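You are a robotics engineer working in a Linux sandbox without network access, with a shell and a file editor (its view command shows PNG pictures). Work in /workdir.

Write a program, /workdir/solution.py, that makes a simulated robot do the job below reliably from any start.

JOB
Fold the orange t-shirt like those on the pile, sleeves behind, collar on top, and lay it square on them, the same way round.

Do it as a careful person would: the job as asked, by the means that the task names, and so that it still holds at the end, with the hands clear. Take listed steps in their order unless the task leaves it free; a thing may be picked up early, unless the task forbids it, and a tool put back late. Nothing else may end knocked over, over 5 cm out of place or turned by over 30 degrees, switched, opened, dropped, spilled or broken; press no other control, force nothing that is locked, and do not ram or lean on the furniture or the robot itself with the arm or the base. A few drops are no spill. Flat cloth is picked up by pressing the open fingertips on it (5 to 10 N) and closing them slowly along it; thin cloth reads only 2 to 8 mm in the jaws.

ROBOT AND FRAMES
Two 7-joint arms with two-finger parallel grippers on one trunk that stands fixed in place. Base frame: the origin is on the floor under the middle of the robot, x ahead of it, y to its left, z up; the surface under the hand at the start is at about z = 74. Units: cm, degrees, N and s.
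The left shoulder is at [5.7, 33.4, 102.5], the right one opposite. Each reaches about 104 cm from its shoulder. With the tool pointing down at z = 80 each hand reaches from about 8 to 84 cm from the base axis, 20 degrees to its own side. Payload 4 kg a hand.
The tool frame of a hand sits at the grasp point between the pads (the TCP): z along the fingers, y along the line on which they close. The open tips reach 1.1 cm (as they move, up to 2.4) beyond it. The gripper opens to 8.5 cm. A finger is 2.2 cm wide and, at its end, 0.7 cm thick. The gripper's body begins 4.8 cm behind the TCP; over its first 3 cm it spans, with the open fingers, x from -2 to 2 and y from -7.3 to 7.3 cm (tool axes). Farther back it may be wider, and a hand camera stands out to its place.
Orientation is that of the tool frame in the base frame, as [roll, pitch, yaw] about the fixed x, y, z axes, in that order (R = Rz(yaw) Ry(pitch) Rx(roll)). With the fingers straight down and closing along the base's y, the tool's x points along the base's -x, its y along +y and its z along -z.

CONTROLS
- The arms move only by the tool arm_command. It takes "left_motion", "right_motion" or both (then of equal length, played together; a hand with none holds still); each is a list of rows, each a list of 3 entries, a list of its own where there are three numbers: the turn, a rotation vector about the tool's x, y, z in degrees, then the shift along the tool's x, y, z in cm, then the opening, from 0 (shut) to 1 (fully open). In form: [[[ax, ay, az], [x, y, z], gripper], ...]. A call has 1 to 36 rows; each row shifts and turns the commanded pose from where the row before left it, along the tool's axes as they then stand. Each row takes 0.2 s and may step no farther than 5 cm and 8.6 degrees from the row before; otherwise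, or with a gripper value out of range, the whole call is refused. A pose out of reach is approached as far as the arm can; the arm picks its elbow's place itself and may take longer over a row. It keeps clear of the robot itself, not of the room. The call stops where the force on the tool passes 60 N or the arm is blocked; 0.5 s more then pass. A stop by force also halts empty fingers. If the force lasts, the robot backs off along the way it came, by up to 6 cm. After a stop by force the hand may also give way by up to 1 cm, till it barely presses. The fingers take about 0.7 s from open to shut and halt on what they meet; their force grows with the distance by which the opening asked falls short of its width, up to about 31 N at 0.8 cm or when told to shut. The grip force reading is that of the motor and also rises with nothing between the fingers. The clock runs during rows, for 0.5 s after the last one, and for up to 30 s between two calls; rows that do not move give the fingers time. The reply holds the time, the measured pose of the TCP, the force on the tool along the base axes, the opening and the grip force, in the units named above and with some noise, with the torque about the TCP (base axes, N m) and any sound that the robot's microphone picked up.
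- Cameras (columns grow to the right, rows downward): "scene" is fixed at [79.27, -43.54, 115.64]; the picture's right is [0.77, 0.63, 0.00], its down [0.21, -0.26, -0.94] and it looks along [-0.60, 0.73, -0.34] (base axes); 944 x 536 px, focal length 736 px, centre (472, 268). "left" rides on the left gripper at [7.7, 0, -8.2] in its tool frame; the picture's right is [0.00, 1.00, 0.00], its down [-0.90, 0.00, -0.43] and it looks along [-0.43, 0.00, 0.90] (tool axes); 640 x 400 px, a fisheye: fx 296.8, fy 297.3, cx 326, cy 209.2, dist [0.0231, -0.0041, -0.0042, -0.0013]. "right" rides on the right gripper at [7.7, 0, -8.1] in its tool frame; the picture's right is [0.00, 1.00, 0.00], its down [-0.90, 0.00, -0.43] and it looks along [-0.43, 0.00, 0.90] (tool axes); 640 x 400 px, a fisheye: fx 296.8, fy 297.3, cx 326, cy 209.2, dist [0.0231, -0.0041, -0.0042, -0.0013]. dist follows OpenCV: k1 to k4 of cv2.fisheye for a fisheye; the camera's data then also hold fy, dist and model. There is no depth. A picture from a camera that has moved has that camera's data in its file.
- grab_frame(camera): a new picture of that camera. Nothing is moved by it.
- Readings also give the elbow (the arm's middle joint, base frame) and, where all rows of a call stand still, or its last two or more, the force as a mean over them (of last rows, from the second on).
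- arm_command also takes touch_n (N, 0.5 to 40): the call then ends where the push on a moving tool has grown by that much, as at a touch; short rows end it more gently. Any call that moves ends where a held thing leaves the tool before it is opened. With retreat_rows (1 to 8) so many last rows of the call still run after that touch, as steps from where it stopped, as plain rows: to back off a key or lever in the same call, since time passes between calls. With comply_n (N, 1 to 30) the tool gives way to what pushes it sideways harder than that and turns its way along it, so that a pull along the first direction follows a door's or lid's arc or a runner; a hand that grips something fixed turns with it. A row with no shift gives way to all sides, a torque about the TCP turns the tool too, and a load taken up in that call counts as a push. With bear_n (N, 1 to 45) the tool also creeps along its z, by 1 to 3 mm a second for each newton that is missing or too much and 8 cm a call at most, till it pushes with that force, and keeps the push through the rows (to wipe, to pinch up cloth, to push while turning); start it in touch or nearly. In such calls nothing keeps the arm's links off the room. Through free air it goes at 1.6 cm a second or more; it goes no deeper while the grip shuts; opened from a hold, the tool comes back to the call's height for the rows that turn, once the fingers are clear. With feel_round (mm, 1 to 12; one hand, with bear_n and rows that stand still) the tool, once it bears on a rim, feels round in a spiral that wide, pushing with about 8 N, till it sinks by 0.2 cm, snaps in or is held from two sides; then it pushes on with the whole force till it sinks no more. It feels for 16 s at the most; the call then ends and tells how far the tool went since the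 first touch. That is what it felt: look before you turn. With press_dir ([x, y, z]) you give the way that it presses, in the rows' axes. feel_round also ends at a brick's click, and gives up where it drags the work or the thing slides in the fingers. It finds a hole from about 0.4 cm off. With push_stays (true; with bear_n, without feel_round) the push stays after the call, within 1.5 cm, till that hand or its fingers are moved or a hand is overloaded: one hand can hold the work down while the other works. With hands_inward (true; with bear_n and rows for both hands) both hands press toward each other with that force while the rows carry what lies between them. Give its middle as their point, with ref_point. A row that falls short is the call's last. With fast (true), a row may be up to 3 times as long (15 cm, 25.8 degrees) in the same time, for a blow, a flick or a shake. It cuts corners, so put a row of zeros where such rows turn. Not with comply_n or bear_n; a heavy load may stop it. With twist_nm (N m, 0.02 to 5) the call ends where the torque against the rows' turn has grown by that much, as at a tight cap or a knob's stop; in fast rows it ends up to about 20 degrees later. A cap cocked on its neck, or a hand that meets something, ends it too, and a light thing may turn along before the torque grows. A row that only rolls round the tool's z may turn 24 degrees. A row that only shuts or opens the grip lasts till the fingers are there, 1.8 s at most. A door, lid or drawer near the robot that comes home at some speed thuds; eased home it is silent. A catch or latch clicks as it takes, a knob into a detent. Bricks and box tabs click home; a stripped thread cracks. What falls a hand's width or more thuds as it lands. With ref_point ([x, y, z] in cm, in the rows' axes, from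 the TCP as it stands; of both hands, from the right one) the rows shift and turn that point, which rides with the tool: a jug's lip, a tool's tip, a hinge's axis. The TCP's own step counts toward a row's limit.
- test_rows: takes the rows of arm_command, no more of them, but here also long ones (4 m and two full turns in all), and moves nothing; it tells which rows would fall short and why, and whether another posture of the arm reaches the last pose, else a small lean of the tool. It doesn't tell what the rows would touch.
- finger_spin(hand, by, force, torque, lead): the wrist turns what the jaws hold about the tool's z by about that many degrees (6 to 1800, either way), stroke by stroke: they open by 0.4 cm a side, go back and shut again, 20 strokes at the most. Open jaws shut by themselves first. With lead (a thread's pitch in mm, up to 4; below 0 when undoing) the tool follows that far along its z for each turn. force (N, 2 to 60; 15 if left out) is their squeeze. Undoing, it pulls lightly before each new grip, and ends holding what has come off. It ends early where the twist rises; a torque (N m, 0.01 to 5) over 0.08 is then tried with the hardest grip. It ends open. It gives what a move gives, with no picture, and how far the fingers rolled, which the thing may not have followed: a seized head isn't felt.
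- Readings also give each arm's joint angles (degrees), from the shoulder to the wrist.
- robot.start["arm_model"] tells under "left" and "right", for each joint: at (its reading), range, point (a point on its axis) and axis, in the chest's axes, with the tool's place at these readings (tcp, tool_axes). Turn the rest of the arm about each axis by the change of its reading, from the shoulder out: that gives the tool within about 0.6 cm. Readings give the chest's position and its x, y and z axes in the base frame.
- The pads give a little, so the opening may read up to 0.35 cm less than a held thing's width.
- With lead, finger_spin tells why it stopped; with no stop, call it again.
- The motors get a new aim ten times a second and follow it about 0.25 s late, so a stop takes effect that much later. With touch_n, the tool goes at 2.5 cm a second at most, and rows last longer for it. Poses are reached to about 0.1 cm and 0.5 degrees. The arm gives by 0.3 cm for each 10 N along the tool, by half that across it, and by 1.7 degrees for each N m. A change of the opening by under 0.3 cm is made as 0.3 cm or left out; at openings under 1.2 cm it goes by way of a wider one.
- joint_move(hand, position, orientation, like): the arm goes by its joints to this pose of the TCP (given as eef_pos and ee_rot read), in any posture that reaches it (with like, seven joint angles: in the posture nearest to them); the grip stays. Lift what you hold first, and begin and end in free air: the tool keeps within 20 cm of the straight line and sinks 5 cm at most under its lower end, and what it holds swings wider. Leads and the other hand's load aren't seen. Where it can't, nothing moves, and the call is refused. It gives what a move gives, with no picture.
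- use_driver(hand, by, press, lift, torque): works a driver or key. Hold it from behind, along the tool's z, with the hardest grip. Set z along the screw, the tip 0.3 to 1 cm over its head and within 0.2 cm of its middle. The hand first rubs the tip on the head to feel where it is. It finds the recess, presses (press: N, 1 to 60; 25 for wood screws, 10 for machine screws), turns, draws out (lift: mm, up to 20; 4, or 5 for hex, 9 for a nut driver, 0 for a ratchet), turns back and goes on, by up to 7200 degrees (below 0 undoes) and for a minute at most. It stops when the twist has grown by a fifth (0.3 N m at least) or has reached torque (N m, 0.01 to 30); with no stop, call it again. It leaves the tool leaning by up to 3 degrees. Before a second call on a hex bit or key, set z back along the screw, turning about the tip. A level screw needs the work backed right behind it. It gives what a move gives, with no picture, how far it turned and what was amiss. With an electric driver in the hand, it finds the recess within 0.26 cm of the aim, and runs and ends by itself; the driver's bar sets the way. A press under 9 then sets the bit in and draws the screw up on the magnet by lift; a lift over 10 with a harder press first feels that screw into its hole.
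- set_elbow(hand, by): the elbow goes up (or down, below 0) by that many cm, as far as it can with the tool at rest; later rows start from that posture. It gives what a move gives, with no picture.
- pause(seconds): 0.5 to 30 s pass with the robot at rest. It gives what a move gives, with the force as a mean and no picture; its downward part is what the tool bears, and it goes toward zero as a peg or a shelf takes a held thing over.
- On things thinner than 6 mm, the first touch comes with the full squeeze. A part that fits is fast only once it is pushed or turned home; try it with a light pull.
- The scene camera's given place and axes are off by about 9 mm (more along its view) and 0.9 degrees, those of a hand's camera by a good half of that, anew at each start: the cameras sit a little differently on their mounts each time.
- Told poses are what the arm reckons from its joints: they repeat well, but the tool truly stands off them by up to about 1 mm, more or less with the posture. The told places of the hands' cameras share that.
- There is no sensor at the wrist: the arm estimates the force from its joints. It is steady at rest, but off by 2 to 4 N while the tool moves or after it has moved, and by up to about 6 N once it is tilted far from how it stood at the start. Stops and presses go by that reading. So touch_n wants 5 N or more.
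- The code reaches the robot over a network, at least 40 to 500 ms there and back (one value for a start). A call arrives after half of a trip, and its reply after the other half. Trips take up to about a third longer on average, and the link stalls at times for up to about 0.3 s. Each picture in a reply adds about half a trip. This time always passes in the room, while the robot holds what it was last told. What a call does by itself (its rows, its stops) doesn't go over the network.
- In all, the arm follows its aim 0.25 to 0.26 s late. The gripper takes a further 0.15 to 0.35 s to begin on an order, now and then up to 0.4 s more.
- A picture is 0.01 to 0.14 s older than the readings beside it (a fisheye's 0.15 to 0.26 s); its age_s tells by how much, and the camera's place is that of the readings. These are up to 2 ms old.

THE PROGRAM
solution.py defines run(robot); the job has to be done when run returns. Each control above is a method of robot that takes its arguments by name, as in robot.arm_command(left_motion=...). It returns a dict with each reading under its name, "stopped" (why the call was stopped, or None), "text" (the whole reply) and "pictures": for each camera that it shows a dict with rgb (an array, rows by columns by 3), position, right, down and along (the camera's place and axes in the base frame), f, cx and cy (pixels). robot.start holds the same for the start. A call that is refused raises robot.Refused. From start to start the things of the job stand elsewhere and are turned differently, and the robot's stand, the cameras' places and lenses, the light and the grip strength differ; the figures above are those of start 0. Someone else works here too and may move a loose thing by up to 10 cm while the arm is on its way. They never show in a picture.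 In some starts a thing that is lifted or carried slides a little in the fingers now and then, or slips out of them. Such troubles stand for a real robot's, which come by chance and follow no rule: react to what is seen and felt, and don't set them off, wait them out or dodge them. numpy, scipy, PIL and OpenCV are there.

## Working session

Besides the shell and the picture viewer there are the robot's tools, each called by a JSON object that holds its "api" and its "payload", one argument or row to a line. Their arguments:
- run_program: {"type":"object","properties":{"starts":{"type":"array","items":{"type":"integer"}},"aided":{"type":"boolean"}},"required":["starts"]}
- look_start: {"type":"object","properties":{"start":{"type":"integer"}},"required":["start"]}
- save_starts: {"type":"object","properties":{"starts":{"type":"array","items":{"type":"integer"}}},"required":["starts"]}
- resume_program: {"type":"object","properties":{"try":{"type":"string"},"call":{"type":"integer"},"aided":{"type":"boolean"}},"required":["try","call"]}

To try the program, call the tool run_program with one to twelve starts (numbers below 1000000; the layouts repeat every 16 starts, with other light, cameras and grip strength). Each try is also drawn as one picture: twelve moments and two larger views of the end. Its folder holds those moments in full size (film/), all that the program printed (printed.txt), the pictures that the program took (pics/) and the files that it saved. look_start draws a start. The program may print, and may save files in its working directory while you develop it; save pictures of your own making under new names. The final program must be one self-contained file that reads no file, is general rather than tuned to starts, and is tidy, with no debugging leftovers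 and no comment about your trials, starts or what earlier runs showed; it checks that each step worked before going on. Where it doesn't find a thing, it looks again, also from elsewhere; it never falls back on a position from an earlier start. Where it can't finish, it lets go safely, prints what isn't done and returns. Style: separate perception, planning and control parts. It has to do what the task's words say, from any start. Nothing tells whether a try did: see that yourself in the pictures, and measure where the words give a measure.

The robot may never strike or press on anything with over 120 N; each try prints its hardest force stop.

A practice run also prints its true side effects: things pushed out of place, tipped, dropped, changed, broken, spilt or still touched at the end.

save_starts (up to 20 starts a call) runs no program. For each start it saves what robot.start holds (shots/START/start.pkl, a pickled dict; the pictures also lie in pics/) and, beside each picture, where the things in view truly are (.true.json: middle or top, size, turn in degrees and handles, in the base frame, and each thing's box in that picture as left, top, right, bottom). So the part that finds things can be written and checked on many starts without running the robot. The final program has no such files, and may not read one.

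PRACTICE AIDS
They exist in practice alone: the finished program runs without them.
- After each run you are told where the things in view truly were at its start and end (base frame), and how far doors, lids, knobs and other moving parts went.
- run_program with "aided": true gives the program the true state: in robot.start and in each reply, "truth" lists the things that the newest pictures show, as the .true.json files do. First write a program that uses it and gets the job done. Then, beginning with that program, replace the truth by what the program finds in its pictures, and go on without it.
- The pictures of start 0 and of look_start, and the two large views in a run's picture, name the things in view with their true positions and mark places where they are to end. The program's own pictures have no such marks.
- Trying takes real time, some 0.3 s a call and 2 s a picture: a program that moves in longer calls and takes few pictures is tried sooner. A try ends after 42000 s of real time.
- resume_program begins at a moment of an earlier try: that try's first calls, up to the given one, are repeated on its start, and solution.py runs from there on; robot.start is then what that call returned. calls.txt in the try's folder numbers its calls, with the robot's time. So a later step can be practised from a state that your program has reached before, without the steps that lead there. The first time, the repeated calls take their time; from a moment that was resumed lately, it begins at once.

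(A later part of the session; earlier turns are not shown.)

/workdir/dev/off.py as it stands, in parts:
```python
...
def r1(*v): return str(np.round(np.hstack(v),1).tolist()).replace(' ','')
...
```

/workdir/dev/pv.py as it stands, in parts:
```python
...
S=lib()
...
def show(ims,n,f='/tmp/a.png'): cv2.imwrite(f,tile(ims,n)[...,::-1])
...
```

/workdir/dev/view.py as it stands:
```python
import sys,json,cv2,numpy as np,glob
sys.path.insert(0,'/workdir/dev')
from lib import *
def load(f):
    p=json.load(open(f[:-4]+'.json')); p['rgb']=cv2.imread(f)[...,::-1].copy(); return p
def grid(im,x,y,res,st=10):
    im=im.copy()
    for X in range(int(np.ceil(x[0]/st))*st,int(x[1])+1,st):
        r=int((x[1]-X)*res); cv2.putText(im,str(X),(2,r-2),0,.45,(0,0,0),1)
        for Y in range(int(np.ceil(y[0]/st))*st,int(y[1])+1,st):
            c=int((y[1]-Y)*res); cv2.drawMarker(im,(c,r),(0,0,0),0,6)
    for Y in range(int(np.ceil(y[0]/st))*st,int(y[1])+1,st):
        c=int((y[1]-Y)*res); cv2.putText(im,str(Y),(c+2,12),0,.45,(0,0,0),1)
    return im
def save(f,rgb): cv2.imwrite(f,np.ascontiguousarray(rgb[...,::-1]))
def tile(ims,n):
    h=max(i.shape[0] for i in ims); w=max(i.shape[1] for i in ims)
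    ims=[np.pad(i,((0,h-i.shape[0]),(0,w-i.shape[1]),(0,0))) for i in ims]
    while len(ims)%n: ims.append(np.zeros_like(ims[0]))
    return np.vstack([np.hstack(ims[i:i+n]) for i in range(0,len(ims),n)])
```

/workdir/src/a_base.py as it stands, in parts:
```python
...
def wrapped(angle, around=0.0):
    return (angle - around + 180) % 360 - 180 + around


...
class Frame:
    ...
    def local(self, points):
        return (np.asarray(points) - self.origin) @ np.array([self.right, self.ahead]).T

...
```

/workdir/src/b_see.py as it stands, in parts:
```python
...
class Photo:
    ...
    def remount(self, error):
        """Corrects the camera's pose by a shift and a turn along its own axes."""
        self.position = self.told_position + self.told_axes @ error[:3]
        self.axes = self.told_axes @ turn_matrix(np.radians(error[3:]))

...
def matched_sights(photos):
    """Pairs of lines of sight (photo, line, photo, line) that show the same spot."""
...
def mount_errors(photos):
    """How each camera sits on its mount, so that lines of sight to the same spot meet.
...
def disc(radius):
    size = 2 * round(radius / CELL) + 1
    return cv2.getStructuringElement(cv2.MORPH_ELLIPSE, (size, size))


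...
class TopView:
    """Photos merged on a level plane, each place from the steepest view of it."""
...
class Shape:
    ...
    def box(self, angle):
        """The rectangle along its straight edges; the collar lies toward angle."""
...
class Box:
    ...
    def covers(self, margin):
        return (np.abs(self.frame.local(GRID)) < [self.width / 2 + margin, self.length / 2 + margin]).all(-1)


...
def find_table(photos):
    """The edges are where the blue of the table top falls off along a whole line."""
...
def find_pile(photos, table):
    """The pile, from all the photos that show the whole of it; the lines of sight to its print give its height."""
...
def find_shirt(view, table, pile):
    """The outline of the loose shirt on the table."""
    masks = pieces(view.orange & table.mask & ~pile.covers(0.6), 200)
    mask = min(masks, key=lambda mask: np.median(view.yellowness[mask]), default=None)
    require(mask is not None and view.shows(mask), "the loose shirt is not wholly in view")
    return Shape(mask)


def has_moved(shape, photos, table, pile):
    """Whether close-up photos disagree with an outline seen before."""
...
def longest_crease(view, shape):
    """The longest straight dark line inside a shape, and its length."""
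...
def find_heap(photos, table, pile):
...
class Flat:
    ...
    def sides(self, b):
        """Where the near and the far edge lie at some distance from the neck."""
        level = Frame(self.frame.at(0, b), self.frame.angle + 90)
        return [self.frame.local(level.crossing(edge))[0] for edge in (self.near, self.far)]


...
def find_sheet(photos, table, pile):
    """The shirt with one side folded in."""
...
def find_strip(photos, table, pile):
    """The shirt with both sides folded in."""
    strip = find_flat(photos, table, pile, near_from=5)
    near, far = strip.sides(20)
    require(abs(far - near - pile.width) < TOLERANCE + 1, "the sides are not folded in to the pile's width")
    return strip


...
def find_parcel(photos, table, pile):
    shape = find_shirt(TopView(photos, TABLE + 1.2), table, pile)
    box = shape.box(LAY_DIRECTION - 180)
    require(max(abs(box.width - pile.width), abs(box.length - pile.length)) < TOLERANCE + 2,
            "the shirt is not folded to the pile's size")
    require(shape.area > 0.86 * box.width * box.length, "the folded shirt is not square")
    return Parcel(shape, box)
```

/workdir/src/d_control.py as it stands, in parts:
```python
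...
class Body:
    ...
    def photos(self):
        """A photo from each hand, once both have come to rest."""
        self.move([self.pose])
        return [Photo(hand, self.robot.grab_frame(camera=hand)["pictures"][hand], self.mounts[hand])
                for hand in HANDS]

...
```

View /tmp/a.png

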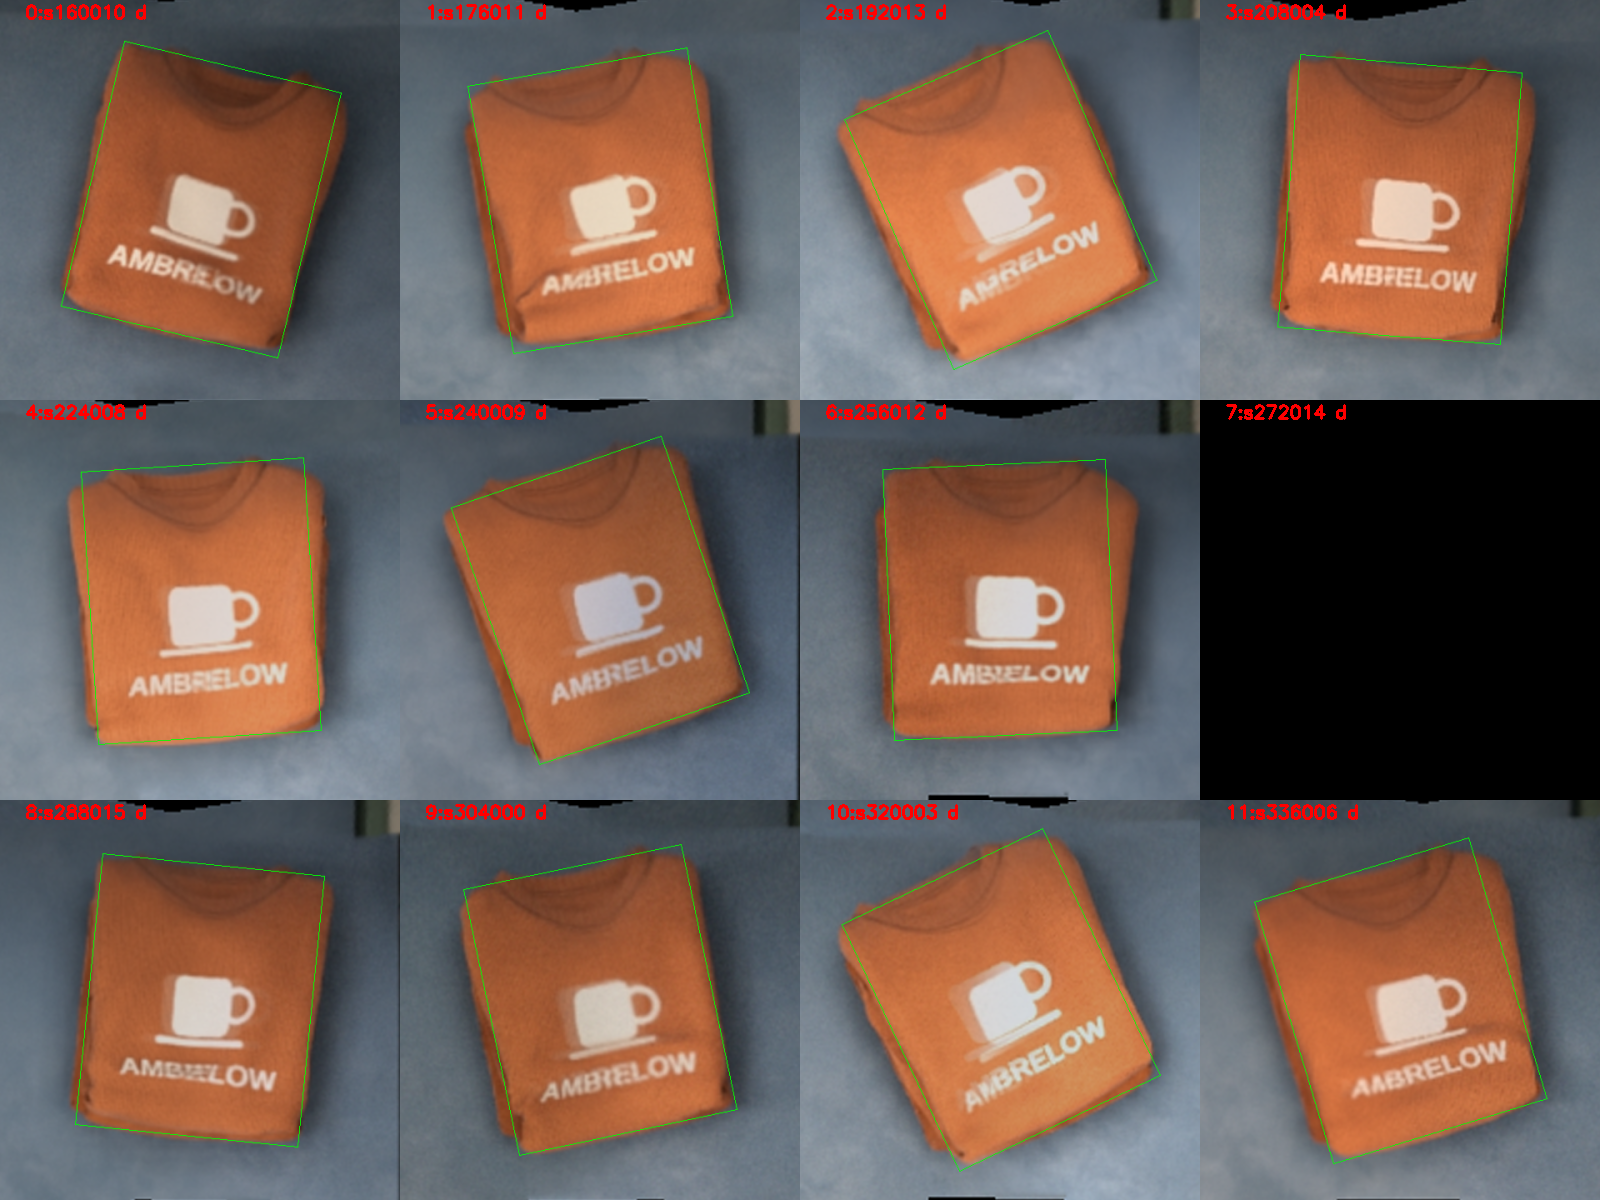

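View /workdir/runs/046_start272014/film.png

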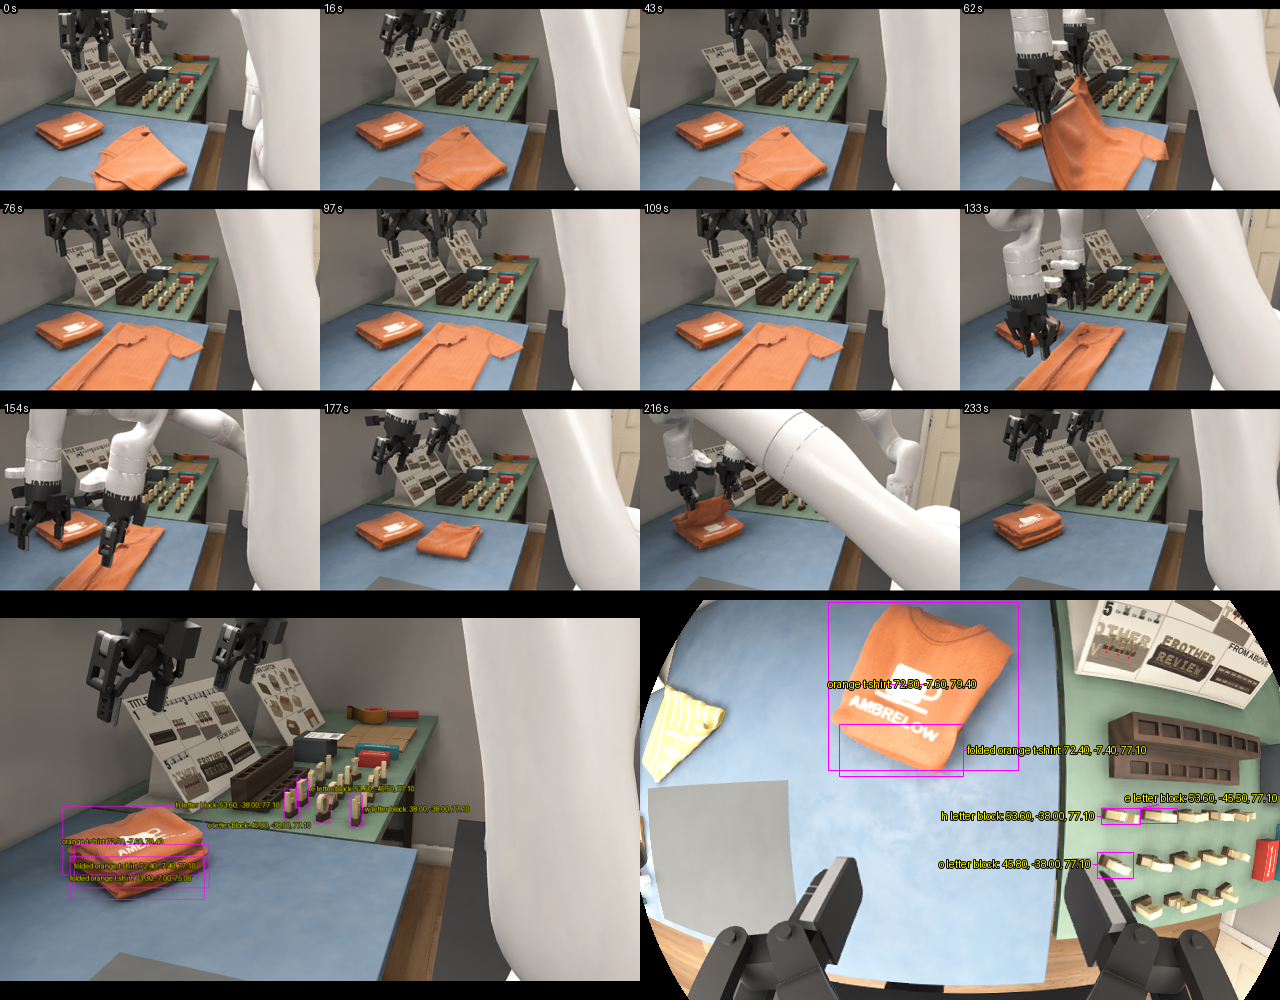

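```bash
cd /workdir && cat > dev/z1.py <<'E'
import sys; sys.path.insert(0,'/workdir/dev')
from off import *
from view import tile
d='046_start272014'
P=[p for p in photos(d) if not p.name.startswith('000')]
m=S.mount_errors(P[:6]); [p.remount(m[p.hand]) for p in P]; tb=S.find_table(P[:6]); pile=S.find_pile(P[:6],tb); g=lambda i:P[2*i:2*i+2]
a=S.find_sheet(g(4),tb,pile)
print([S.has_moved(S.find_sheet(g(i),tb,pile).shape,g(i+1),tb,pile) for i in (4,6)])
v=S.TopView(g(5),75); sh=a.shape
d1=(sh.plain&(v.warmth<0.02)); d2=(~sh.mask&(v.warmth>0.15))
ok=(v.quality>0.78)&tb.mask&~pile.covers(4)&(cv2.dilate(np.uint8(sh.mask),S.disc(3.0))>0)
im=(v.rgb*.85).clip(0,255).astype(np.uint8); im2=im.copy(); im2[d1&ok]=(255,0,255); im2[d2&ok]=(0,255,0)
print([cv2.morphologyEx(np.uint8(x&ok),cv2.MORPH_OPEN,S.disc(.8)).sum()*S.CELL**2 for x in (d1,d2)])
p2=S.find_pile(g(11),tb); f=S.find_pile(P[-4:],tb)
print('F',r1(p2.frame.local(f.frame.origin),S.wrapped(f.frame.angle-p2.frame.angle),f.width-p2.width,f.length-p2.length,f.top-p2.top),'miss',r1(np.abs(p2.frame.local(f.corners)-p2.frame.local(p2.corners)).max()))
save(d,'d',P[-4:-2],79.5,p2.frame.origin,16,16,2.5,[p2.corners])
t=cv2.resize(cv2.imread(f'/workdir/runs/{d}/top_d.png'),(540,540)); t=cv2.copyMakeBorder(t,0,0,0,180,0)
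v0=(S.TopView(g(4),74.5).rgb*.85).clip(0,255).astype(np.uint8); cs,_=cv2.findContours(np.uint8(sh.mask),0,1); cv2.drawContours(v0,cs,-1,(0,255,0),1)
cv2.imwrite('/tmp/a.png',tile([v0[...,::-1].copy(),im[...,::-1].copy(),im2[...,::-1].copy(),t],2))
E
python3 dev/z1.py
```

```text
[np.True_, np.True_]
[np.float64(45.19444444444444), np.float64(0.0)]
F [0.2,0.7,-0.4,1.1,0.3,2.6] miss [0.9]
```

View /tmp/a.png

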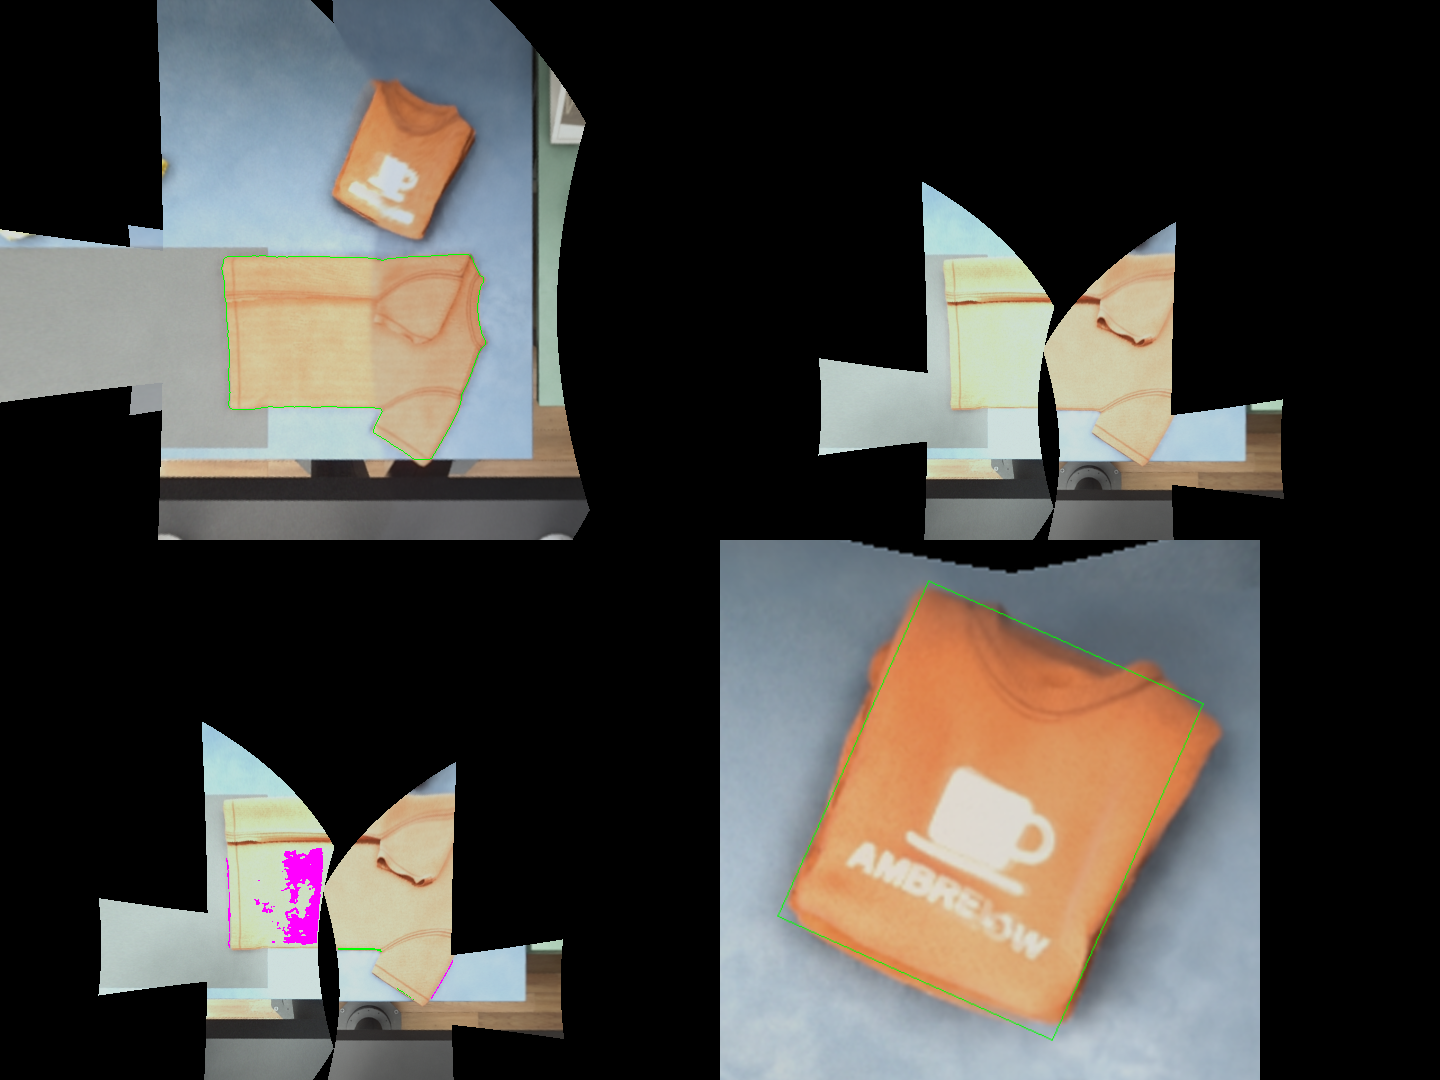

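```bash
cd /workdir && cat dev/pv.py; cat > dev/z2.py <<'E'
import sys; sys.path.insert(0,'/workdir/dev')
from off import *
def one(d):
    P=[p for p in photos(d) if not p.name.startswith('000')]
    m=S.mount_errors(P[:6]); [p.remount(m[p.hand]) for p in P]; tb=S.find_table(P[:6]); pile=S.find_pile(P[:6],tb); g=lambda i:P[2*i:2*i+2]
    k=3 if len(P)==32 else 0; out=[]
    for ph in (P[:6],g(4),g(6+k),g(9+k)):
        v=S.TopView(ph,74.8); sh=S.find_shirt(v,tb,pile); inner=cv2.erode(np.uint8(sh.mask),S.disc(1))>0
        out.append(np.percentile(v.warmth[inner],10))
        if not len(out)-1: L=S.longest_crease(S.TopView(ph,75),sh)[1]
        if len(out)==2: rg=np.percentile(v.rgb[inner][:,0]/v.rgb[inner][:,1],2)
    return min(out),d,np.round(out,2).tolist(),L,round(float(rg),2),len(S.matched_sights(P[:6]))
ds=[os.path.basename(d) for r in ('031','034','044','045','046') for d in glob.glob(f'/workdir/runs/{r}_*')]
with Pool(4) as p: R=sorted(p.map(one,ds))
for r in R[:14]+R[-3:]: print(*r[1:])
print('crease min',sorted(r[3] for r in R)[:6],'rg',sorted(r[4] for r in R)[:6],'pairs',sorted(r[5] for r in R)[:6])
E
time python3 dev/z2.py
```

```text
import sys,glob,json,re,os,pickle,numpy as np,cv2,types
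def lib():
    m=types.ModuleType('sol'); sys.modules['sol']=m
    exec(compile(''.join(open(f).read() for f in sorted(glob.glob('/workdir/src/[a-d]_*.py'))),'sol','exec'),m.__dict__); return m
S=lib()
def load(f):
    j=json.load(open(f[:-4]+'.json')); j['rgb']=cv2.imread(f)[...,::-1].copy(); return j
def photos(d,pat=''):
    out=[]
    for f in sorted(glob.glob(f'/workdir/runs/{d}/pics/*.png')):
        b=os.path.basename(f)
        if 'scene' in b or not re.search(pat,b): continue
        p=S.Photo('left' if 'left' in b else 'right',load(f),np.zeros(6)); p.name=b[:-4]; out.append(p)
    return out
def tile(ims,n):
    h=max(i.shape[0] for i in ims); w=max(i.shape[1] for i in ims)
    ims=[np.pad(i if i.ndim==3 else np.dstack([i]*3),((0,h-i.shape[0]),(0,w-i.shape[1]),(0,0))) for i in ims]
    while len(ims)%n: ims.append(np.zeros_like(ims[0]))
    return np.vstack([np.hstack(ims[i:i+n]) for i in range(0,len(ims),n)])
def show(ims,n,f='/tmp/a.png'): cv2.imwrite(f,tile(ims,n)[...,::-1])
def px(p): return ((np.array([S.MAP_X,S.MAP_Y])-np.asarray(p)[...,:2])/S.CELL)[...,::-1]
def crop(im,x,y,k=1):
    a=px([x[1],y[1]]).astype(int); b=px([x[0],y[0]]).astype(int)
    return cv2.resize(im[max(a[1],0):b[1],max(a[0],0):b[0]],None,fx=k,fy=k,interpolation=cv2.INTER_CUBIC)
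046_start272014 [0.11999999731779099, 0.1599999964237213, 0.1899999976158142, 0.1899999976158142] 26 1.07 418
031_start21005 [0.15000000596046448, 0.23999999463558197, 0.23000000417232513, 0.23999999463558197] 27 1.21 381
044_start112009 [0.20999999344348907, 0.17000000178813934, 0.25999999046325684, 0.27000001072883606] 26 1.02 304
034_start51737 [0.20999999344348907, 0.25, 0.2800000011920929, 0.28999999165534973] 26 1.21 306
044_start123458 [0.23999999463558197, 0.3499999940395355, 0.4000000059604645, 0.36000001430511475] 27 1.39 310
046_start192013 [0.23999999463558197, 0.28999999165534973, 0.3400000035762787, 0.36000001430511475] 26 1.25 327
044_start530006 [0.25999999046325684, 0.25, 0.3100000023841858, 0.3100000023841858] 26 1.17 228
031_start28003 [0.25, 0.30000001192092896, 0.33000001311302185, 0.3199999928474426] 26 1.28 386
046_start320003 [0.3100000023841858, 0.25, 0.33000001311302185, 0.3799999952316284] 26 1.14 339
044_start356771 [0.25999999046325684, 0.2800000011920929, 0.36000001430511475, 0.3199999928474426] 26 1.25 307
031_start25008 [0.25999999046325684, 0.28999999165534973, 0.3400000035762787, 0.3499999940395355] 27 1.3 411
044_start301120 [0.25999999046325684, 0.27000001072883606, 0.3199999928474426, 0.3499999940395355] 26 1.26 315
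045_start560009 [0.27000001072883606, 0.33000001311302185, 0.3799999952316284, 0.3499999940395355] 26 1.33 348
045_start444414 [0.27000001072883606, 0.3199999928474426, 0.3799999952316284, 0.3799999952316284] 26 1.33 400
031_start20012 [0.47999998927116394, 0.44999998807907104, 0.47999998927116394, 0.47999998927116394] 26 1.71 401
034_start63914 [0.46000000834465027, 0.4699999988079071, 0.47999998927116394, 0.47999998927116394] 25 1.7 408
046_start160010 [0.49000000953674316, 0.4699999988079071, 0.49000000953674316, 0.47999998927116394] 26 1.75 394
crease min [25, 26, 26, 26, 26, 26] rg [1.02, 1.07, 1.14, 1.17, 1.21, 1.21] pairs [228, 231, 238, 281, 294, 303]
real	1m56.435s
user	3m31.516s
sys	0m10.846s
```

```bash
cd /workdir && cat > dev/z3.py <<'E'
import sys; sys.path.insert(0,'/workdir/dev')
import pv
from off import *
raw=pv.load
def one(a):
    d,gain=a
    def ld(f):
        j=raw(f); j['rgb']=(j['rgb']*gain).clip(0,255).astype(np.uint8); return j
    pv.load=ld
    P=[p for p in photos(d) if not p.name.startswith('000')]; o=[d[9:],str(gain)]; k=3 if len(P)==32 else 0
    try:
        m=S.mount_errors(P[:6]); [p.remount(m[p.hand]) for p in P]; tb=S.find_table(P[:6]); pile=S.find_pile(P[:6],tb); g=lambda i:P[2*i:2*i+2]
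        o+=['T',r1(tb.near,tb.right),'pile',r1(pile.frame.origin,pile.frame.angle,pile.width,pile.length,pile.top)]
    except Exception as e: return ' '.join(o+[repr(e)])
    for t,fn in (('H',lambda:(lambda h:r1(h.hem.origin,h.hem.angle,h.sleeve))(S.find_heap(P[:6],tb,pile))),
                 ('A',lambda:(lambda h:r1(h.length,h.sides(30)))(S.find_sheet(g(4),tb,pile))),
                 ('B',lambda:(lambda h:r1(h.length,h.sides(30)))(S.find_strip(g(6+k),tb,pile))),
                 ('p',lambda:(lambda h:r1(h.frame.origin,h.frame.angle,h.top))(S.find_pile(g(8+k),tb))),
                 ('C',lambda:(lambda h:r1(h.box.width,h.box.length))(S.find_parcel(g(9+k),tb,pile)))):
        try: o+=[t,fn()]
        except Exception as e: o+=[t,str(e)[:28]]
    if gain==1.0 and k:
        show([raw(f)['rgb'] for f in sorted(glob.glob(f'/workdir/runs/{d}/pics/*.png')) if 'scene' not in f and '/000' not in f][:9],3)
    return ' '.join(o)
with Pool(4) as p: print('\n'.join(p.map(one,[(d,g) for d in ('046_start272014','031_start21005','044_start112009') for g in (1.0,1.06,1.12,1.2,1.3)])))
E
time python3 dev/z3.py
```

```text
272014 1.0 T [23.2,-28.8] pile [72.3,-7.2,-24.2,17.8,21.8,77.7] H [50.0,13.1,73.2,47.2,-19.3] A [41.8,-16.1,9.0] B [42.2,-8.3,9.1] p [72.3,-7.2,-24.2,77.7] C [17.8,21.5]
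272014 1.06 T [23.2,-28.8] pile [72.3,-7.2,-24.2,17.8,21.8,77.6] H [50.0,13.1,73.2,47.2,-19.3] A [41.9,-16.1,9.0] B [42.2,-8.3,9.1] p [72.4,-7.2,-24.2,77.6] C [17.8,21.5]
272014 1.12 T [23.2,-28.8] pile [72.3,-7.2,-24.3,17.8,21.8,77.6] H [50.0,13.1,73.2,47.2,-19.3] A [42.1,-16.1,9.0] B [42.3,-8.3,9.1] p [72.4,-7.2,-24.3,77.6] C [17.8,21.5]
272014 1.2 T [23.0,-28.8] pile [72.4,-7.2,-24.3,17.9,21.9,77.5] H [50.0,13.1,73.6,47.2,-19.3] A [42.1,-16.1,8.9] B [42.1,-8.3,9.1] p [72.4,-7.2,-24.3,77.5] C [17.7,21.5]
272014 1.3 T [23.0,-29.0] pile [72.4,-7.2,-24.4,17.9,22.0,77.5] H [42.2,-14.5,254.7,43.0,19.3] A the shirt does not lie flat B the shirt does not lie flat p [72.4,-7.2,-24.2,77.7] C [16.6,21.4]
21005 1.0 T [28.0,-29.0] pile [76.0,-12.2,22.7,18.4,21.6,77.9] H [57.0,6.0,67.0,50.6,-26.0] A [42.1,-15.9,9.5] B [42.4,-8.3,9.6] p [76.0,-12.3,23.5,77.9] C [18.6,22.1]
21005 1.06 T [28.0,-29.0] pile [76.1,-12.1,22.7,18.5,21.7,77.6] H [57.1,6.1,66.7,50.6,-26.0] A [42.1,-15.8,9.5] B [42.3,-8.3,9.5] p [76.1,-12.3,23.5,77.7] C [18.5,22.2]
21005 1.12 T [28.0,-29.0] pile [76.1,-12.1,22.6,18.5,21.8,77.5] H [57.1,6.1,66.7,50.6,-26.0] A [42.1,-15.8,9.4] B [42.3,-8.3,9.5] p [76.1,-12.3,23.5,77.6] C [18.5,22.2]
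21005 1.2 T [27.8,-29.0] pile [76.1,-12.2,22.6,18.5,21.8,77.7] H [57.1,6.1,66.8,50.6,-26.0] A [42.1,-15.8,9.5] B [42.4,-8.2,9.6] p [76.1,-12.3,23.5,77.7] C [18.5,22.2]
21005 1.3 T [27.8,-29.0] pile [76.1,-12.2,22.6,18.5,21.8,77.8] H [57.0,6.0,66.9,50.6,-26.0] A [42.1,-15.8,9.5] B [42.4,-8.1,9.6] p [76.0,-12.3,23.5,77.9] C [18.5,22.1]
112009 1.0 T [18.2,-28.8] pile [67.1,-12.6,18.5,17.9,22.0,77.3] H [44.9,14.9,75.1,43.4,-17.7] A [42.3,-16.5,8.9] B [42.2,-8.8,8.8] p [67.0,-12.6,19.1,77.6] C [18.3,21.6]
112009 1.06 T [18.0,-28.8] pile [67.1,-12.6,18.5,17.9,22.0,77.4] H [44.9,14.9,75.1,43.4,-17.7] A [42.2,-16.5,8.8] B [42.2,-8.8,8.9] p [67.0,-12.7,19.2,77.7] C [18.3,21.6]
112009 1.12 T [18.2,-28.8] pile [67.1,-12.6,18.5,17.9,22.0,77.4] H [44.9,14.9,75.1,43.4,-17.7] A [42.2,-16.5,8.8] B [42.3,-8.8,8.9] p [67.0,-12.7,19.1,77.6] C [18.3,21.6]
112009 1.2 T [18.2,-28.8] pile [67.1,-12.6,18.5,17.9,22.0,77.4] H [44.9,14.9,75.1,43.4,-17.7] A [42.2,-16.1,8.9] B [42.3,-8.7,8.9] p [67.0,-12.6,19.0,77.6] C [18.3,21.6]
112009 1.3 T [18.0,-28.8] pile [67.1,-12.6,18.6,17.9,22.0,77.4] H [44.9,14.9,75.1,43.4,-17.7] A the shirt does not lie flat B [42.3,-8.7,8.9] p [67.0,-12.6,19.3,77.7] C [18.3,21.6]
real	0m26.116s
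user	0m48.498s
sys	0m1.947s
```

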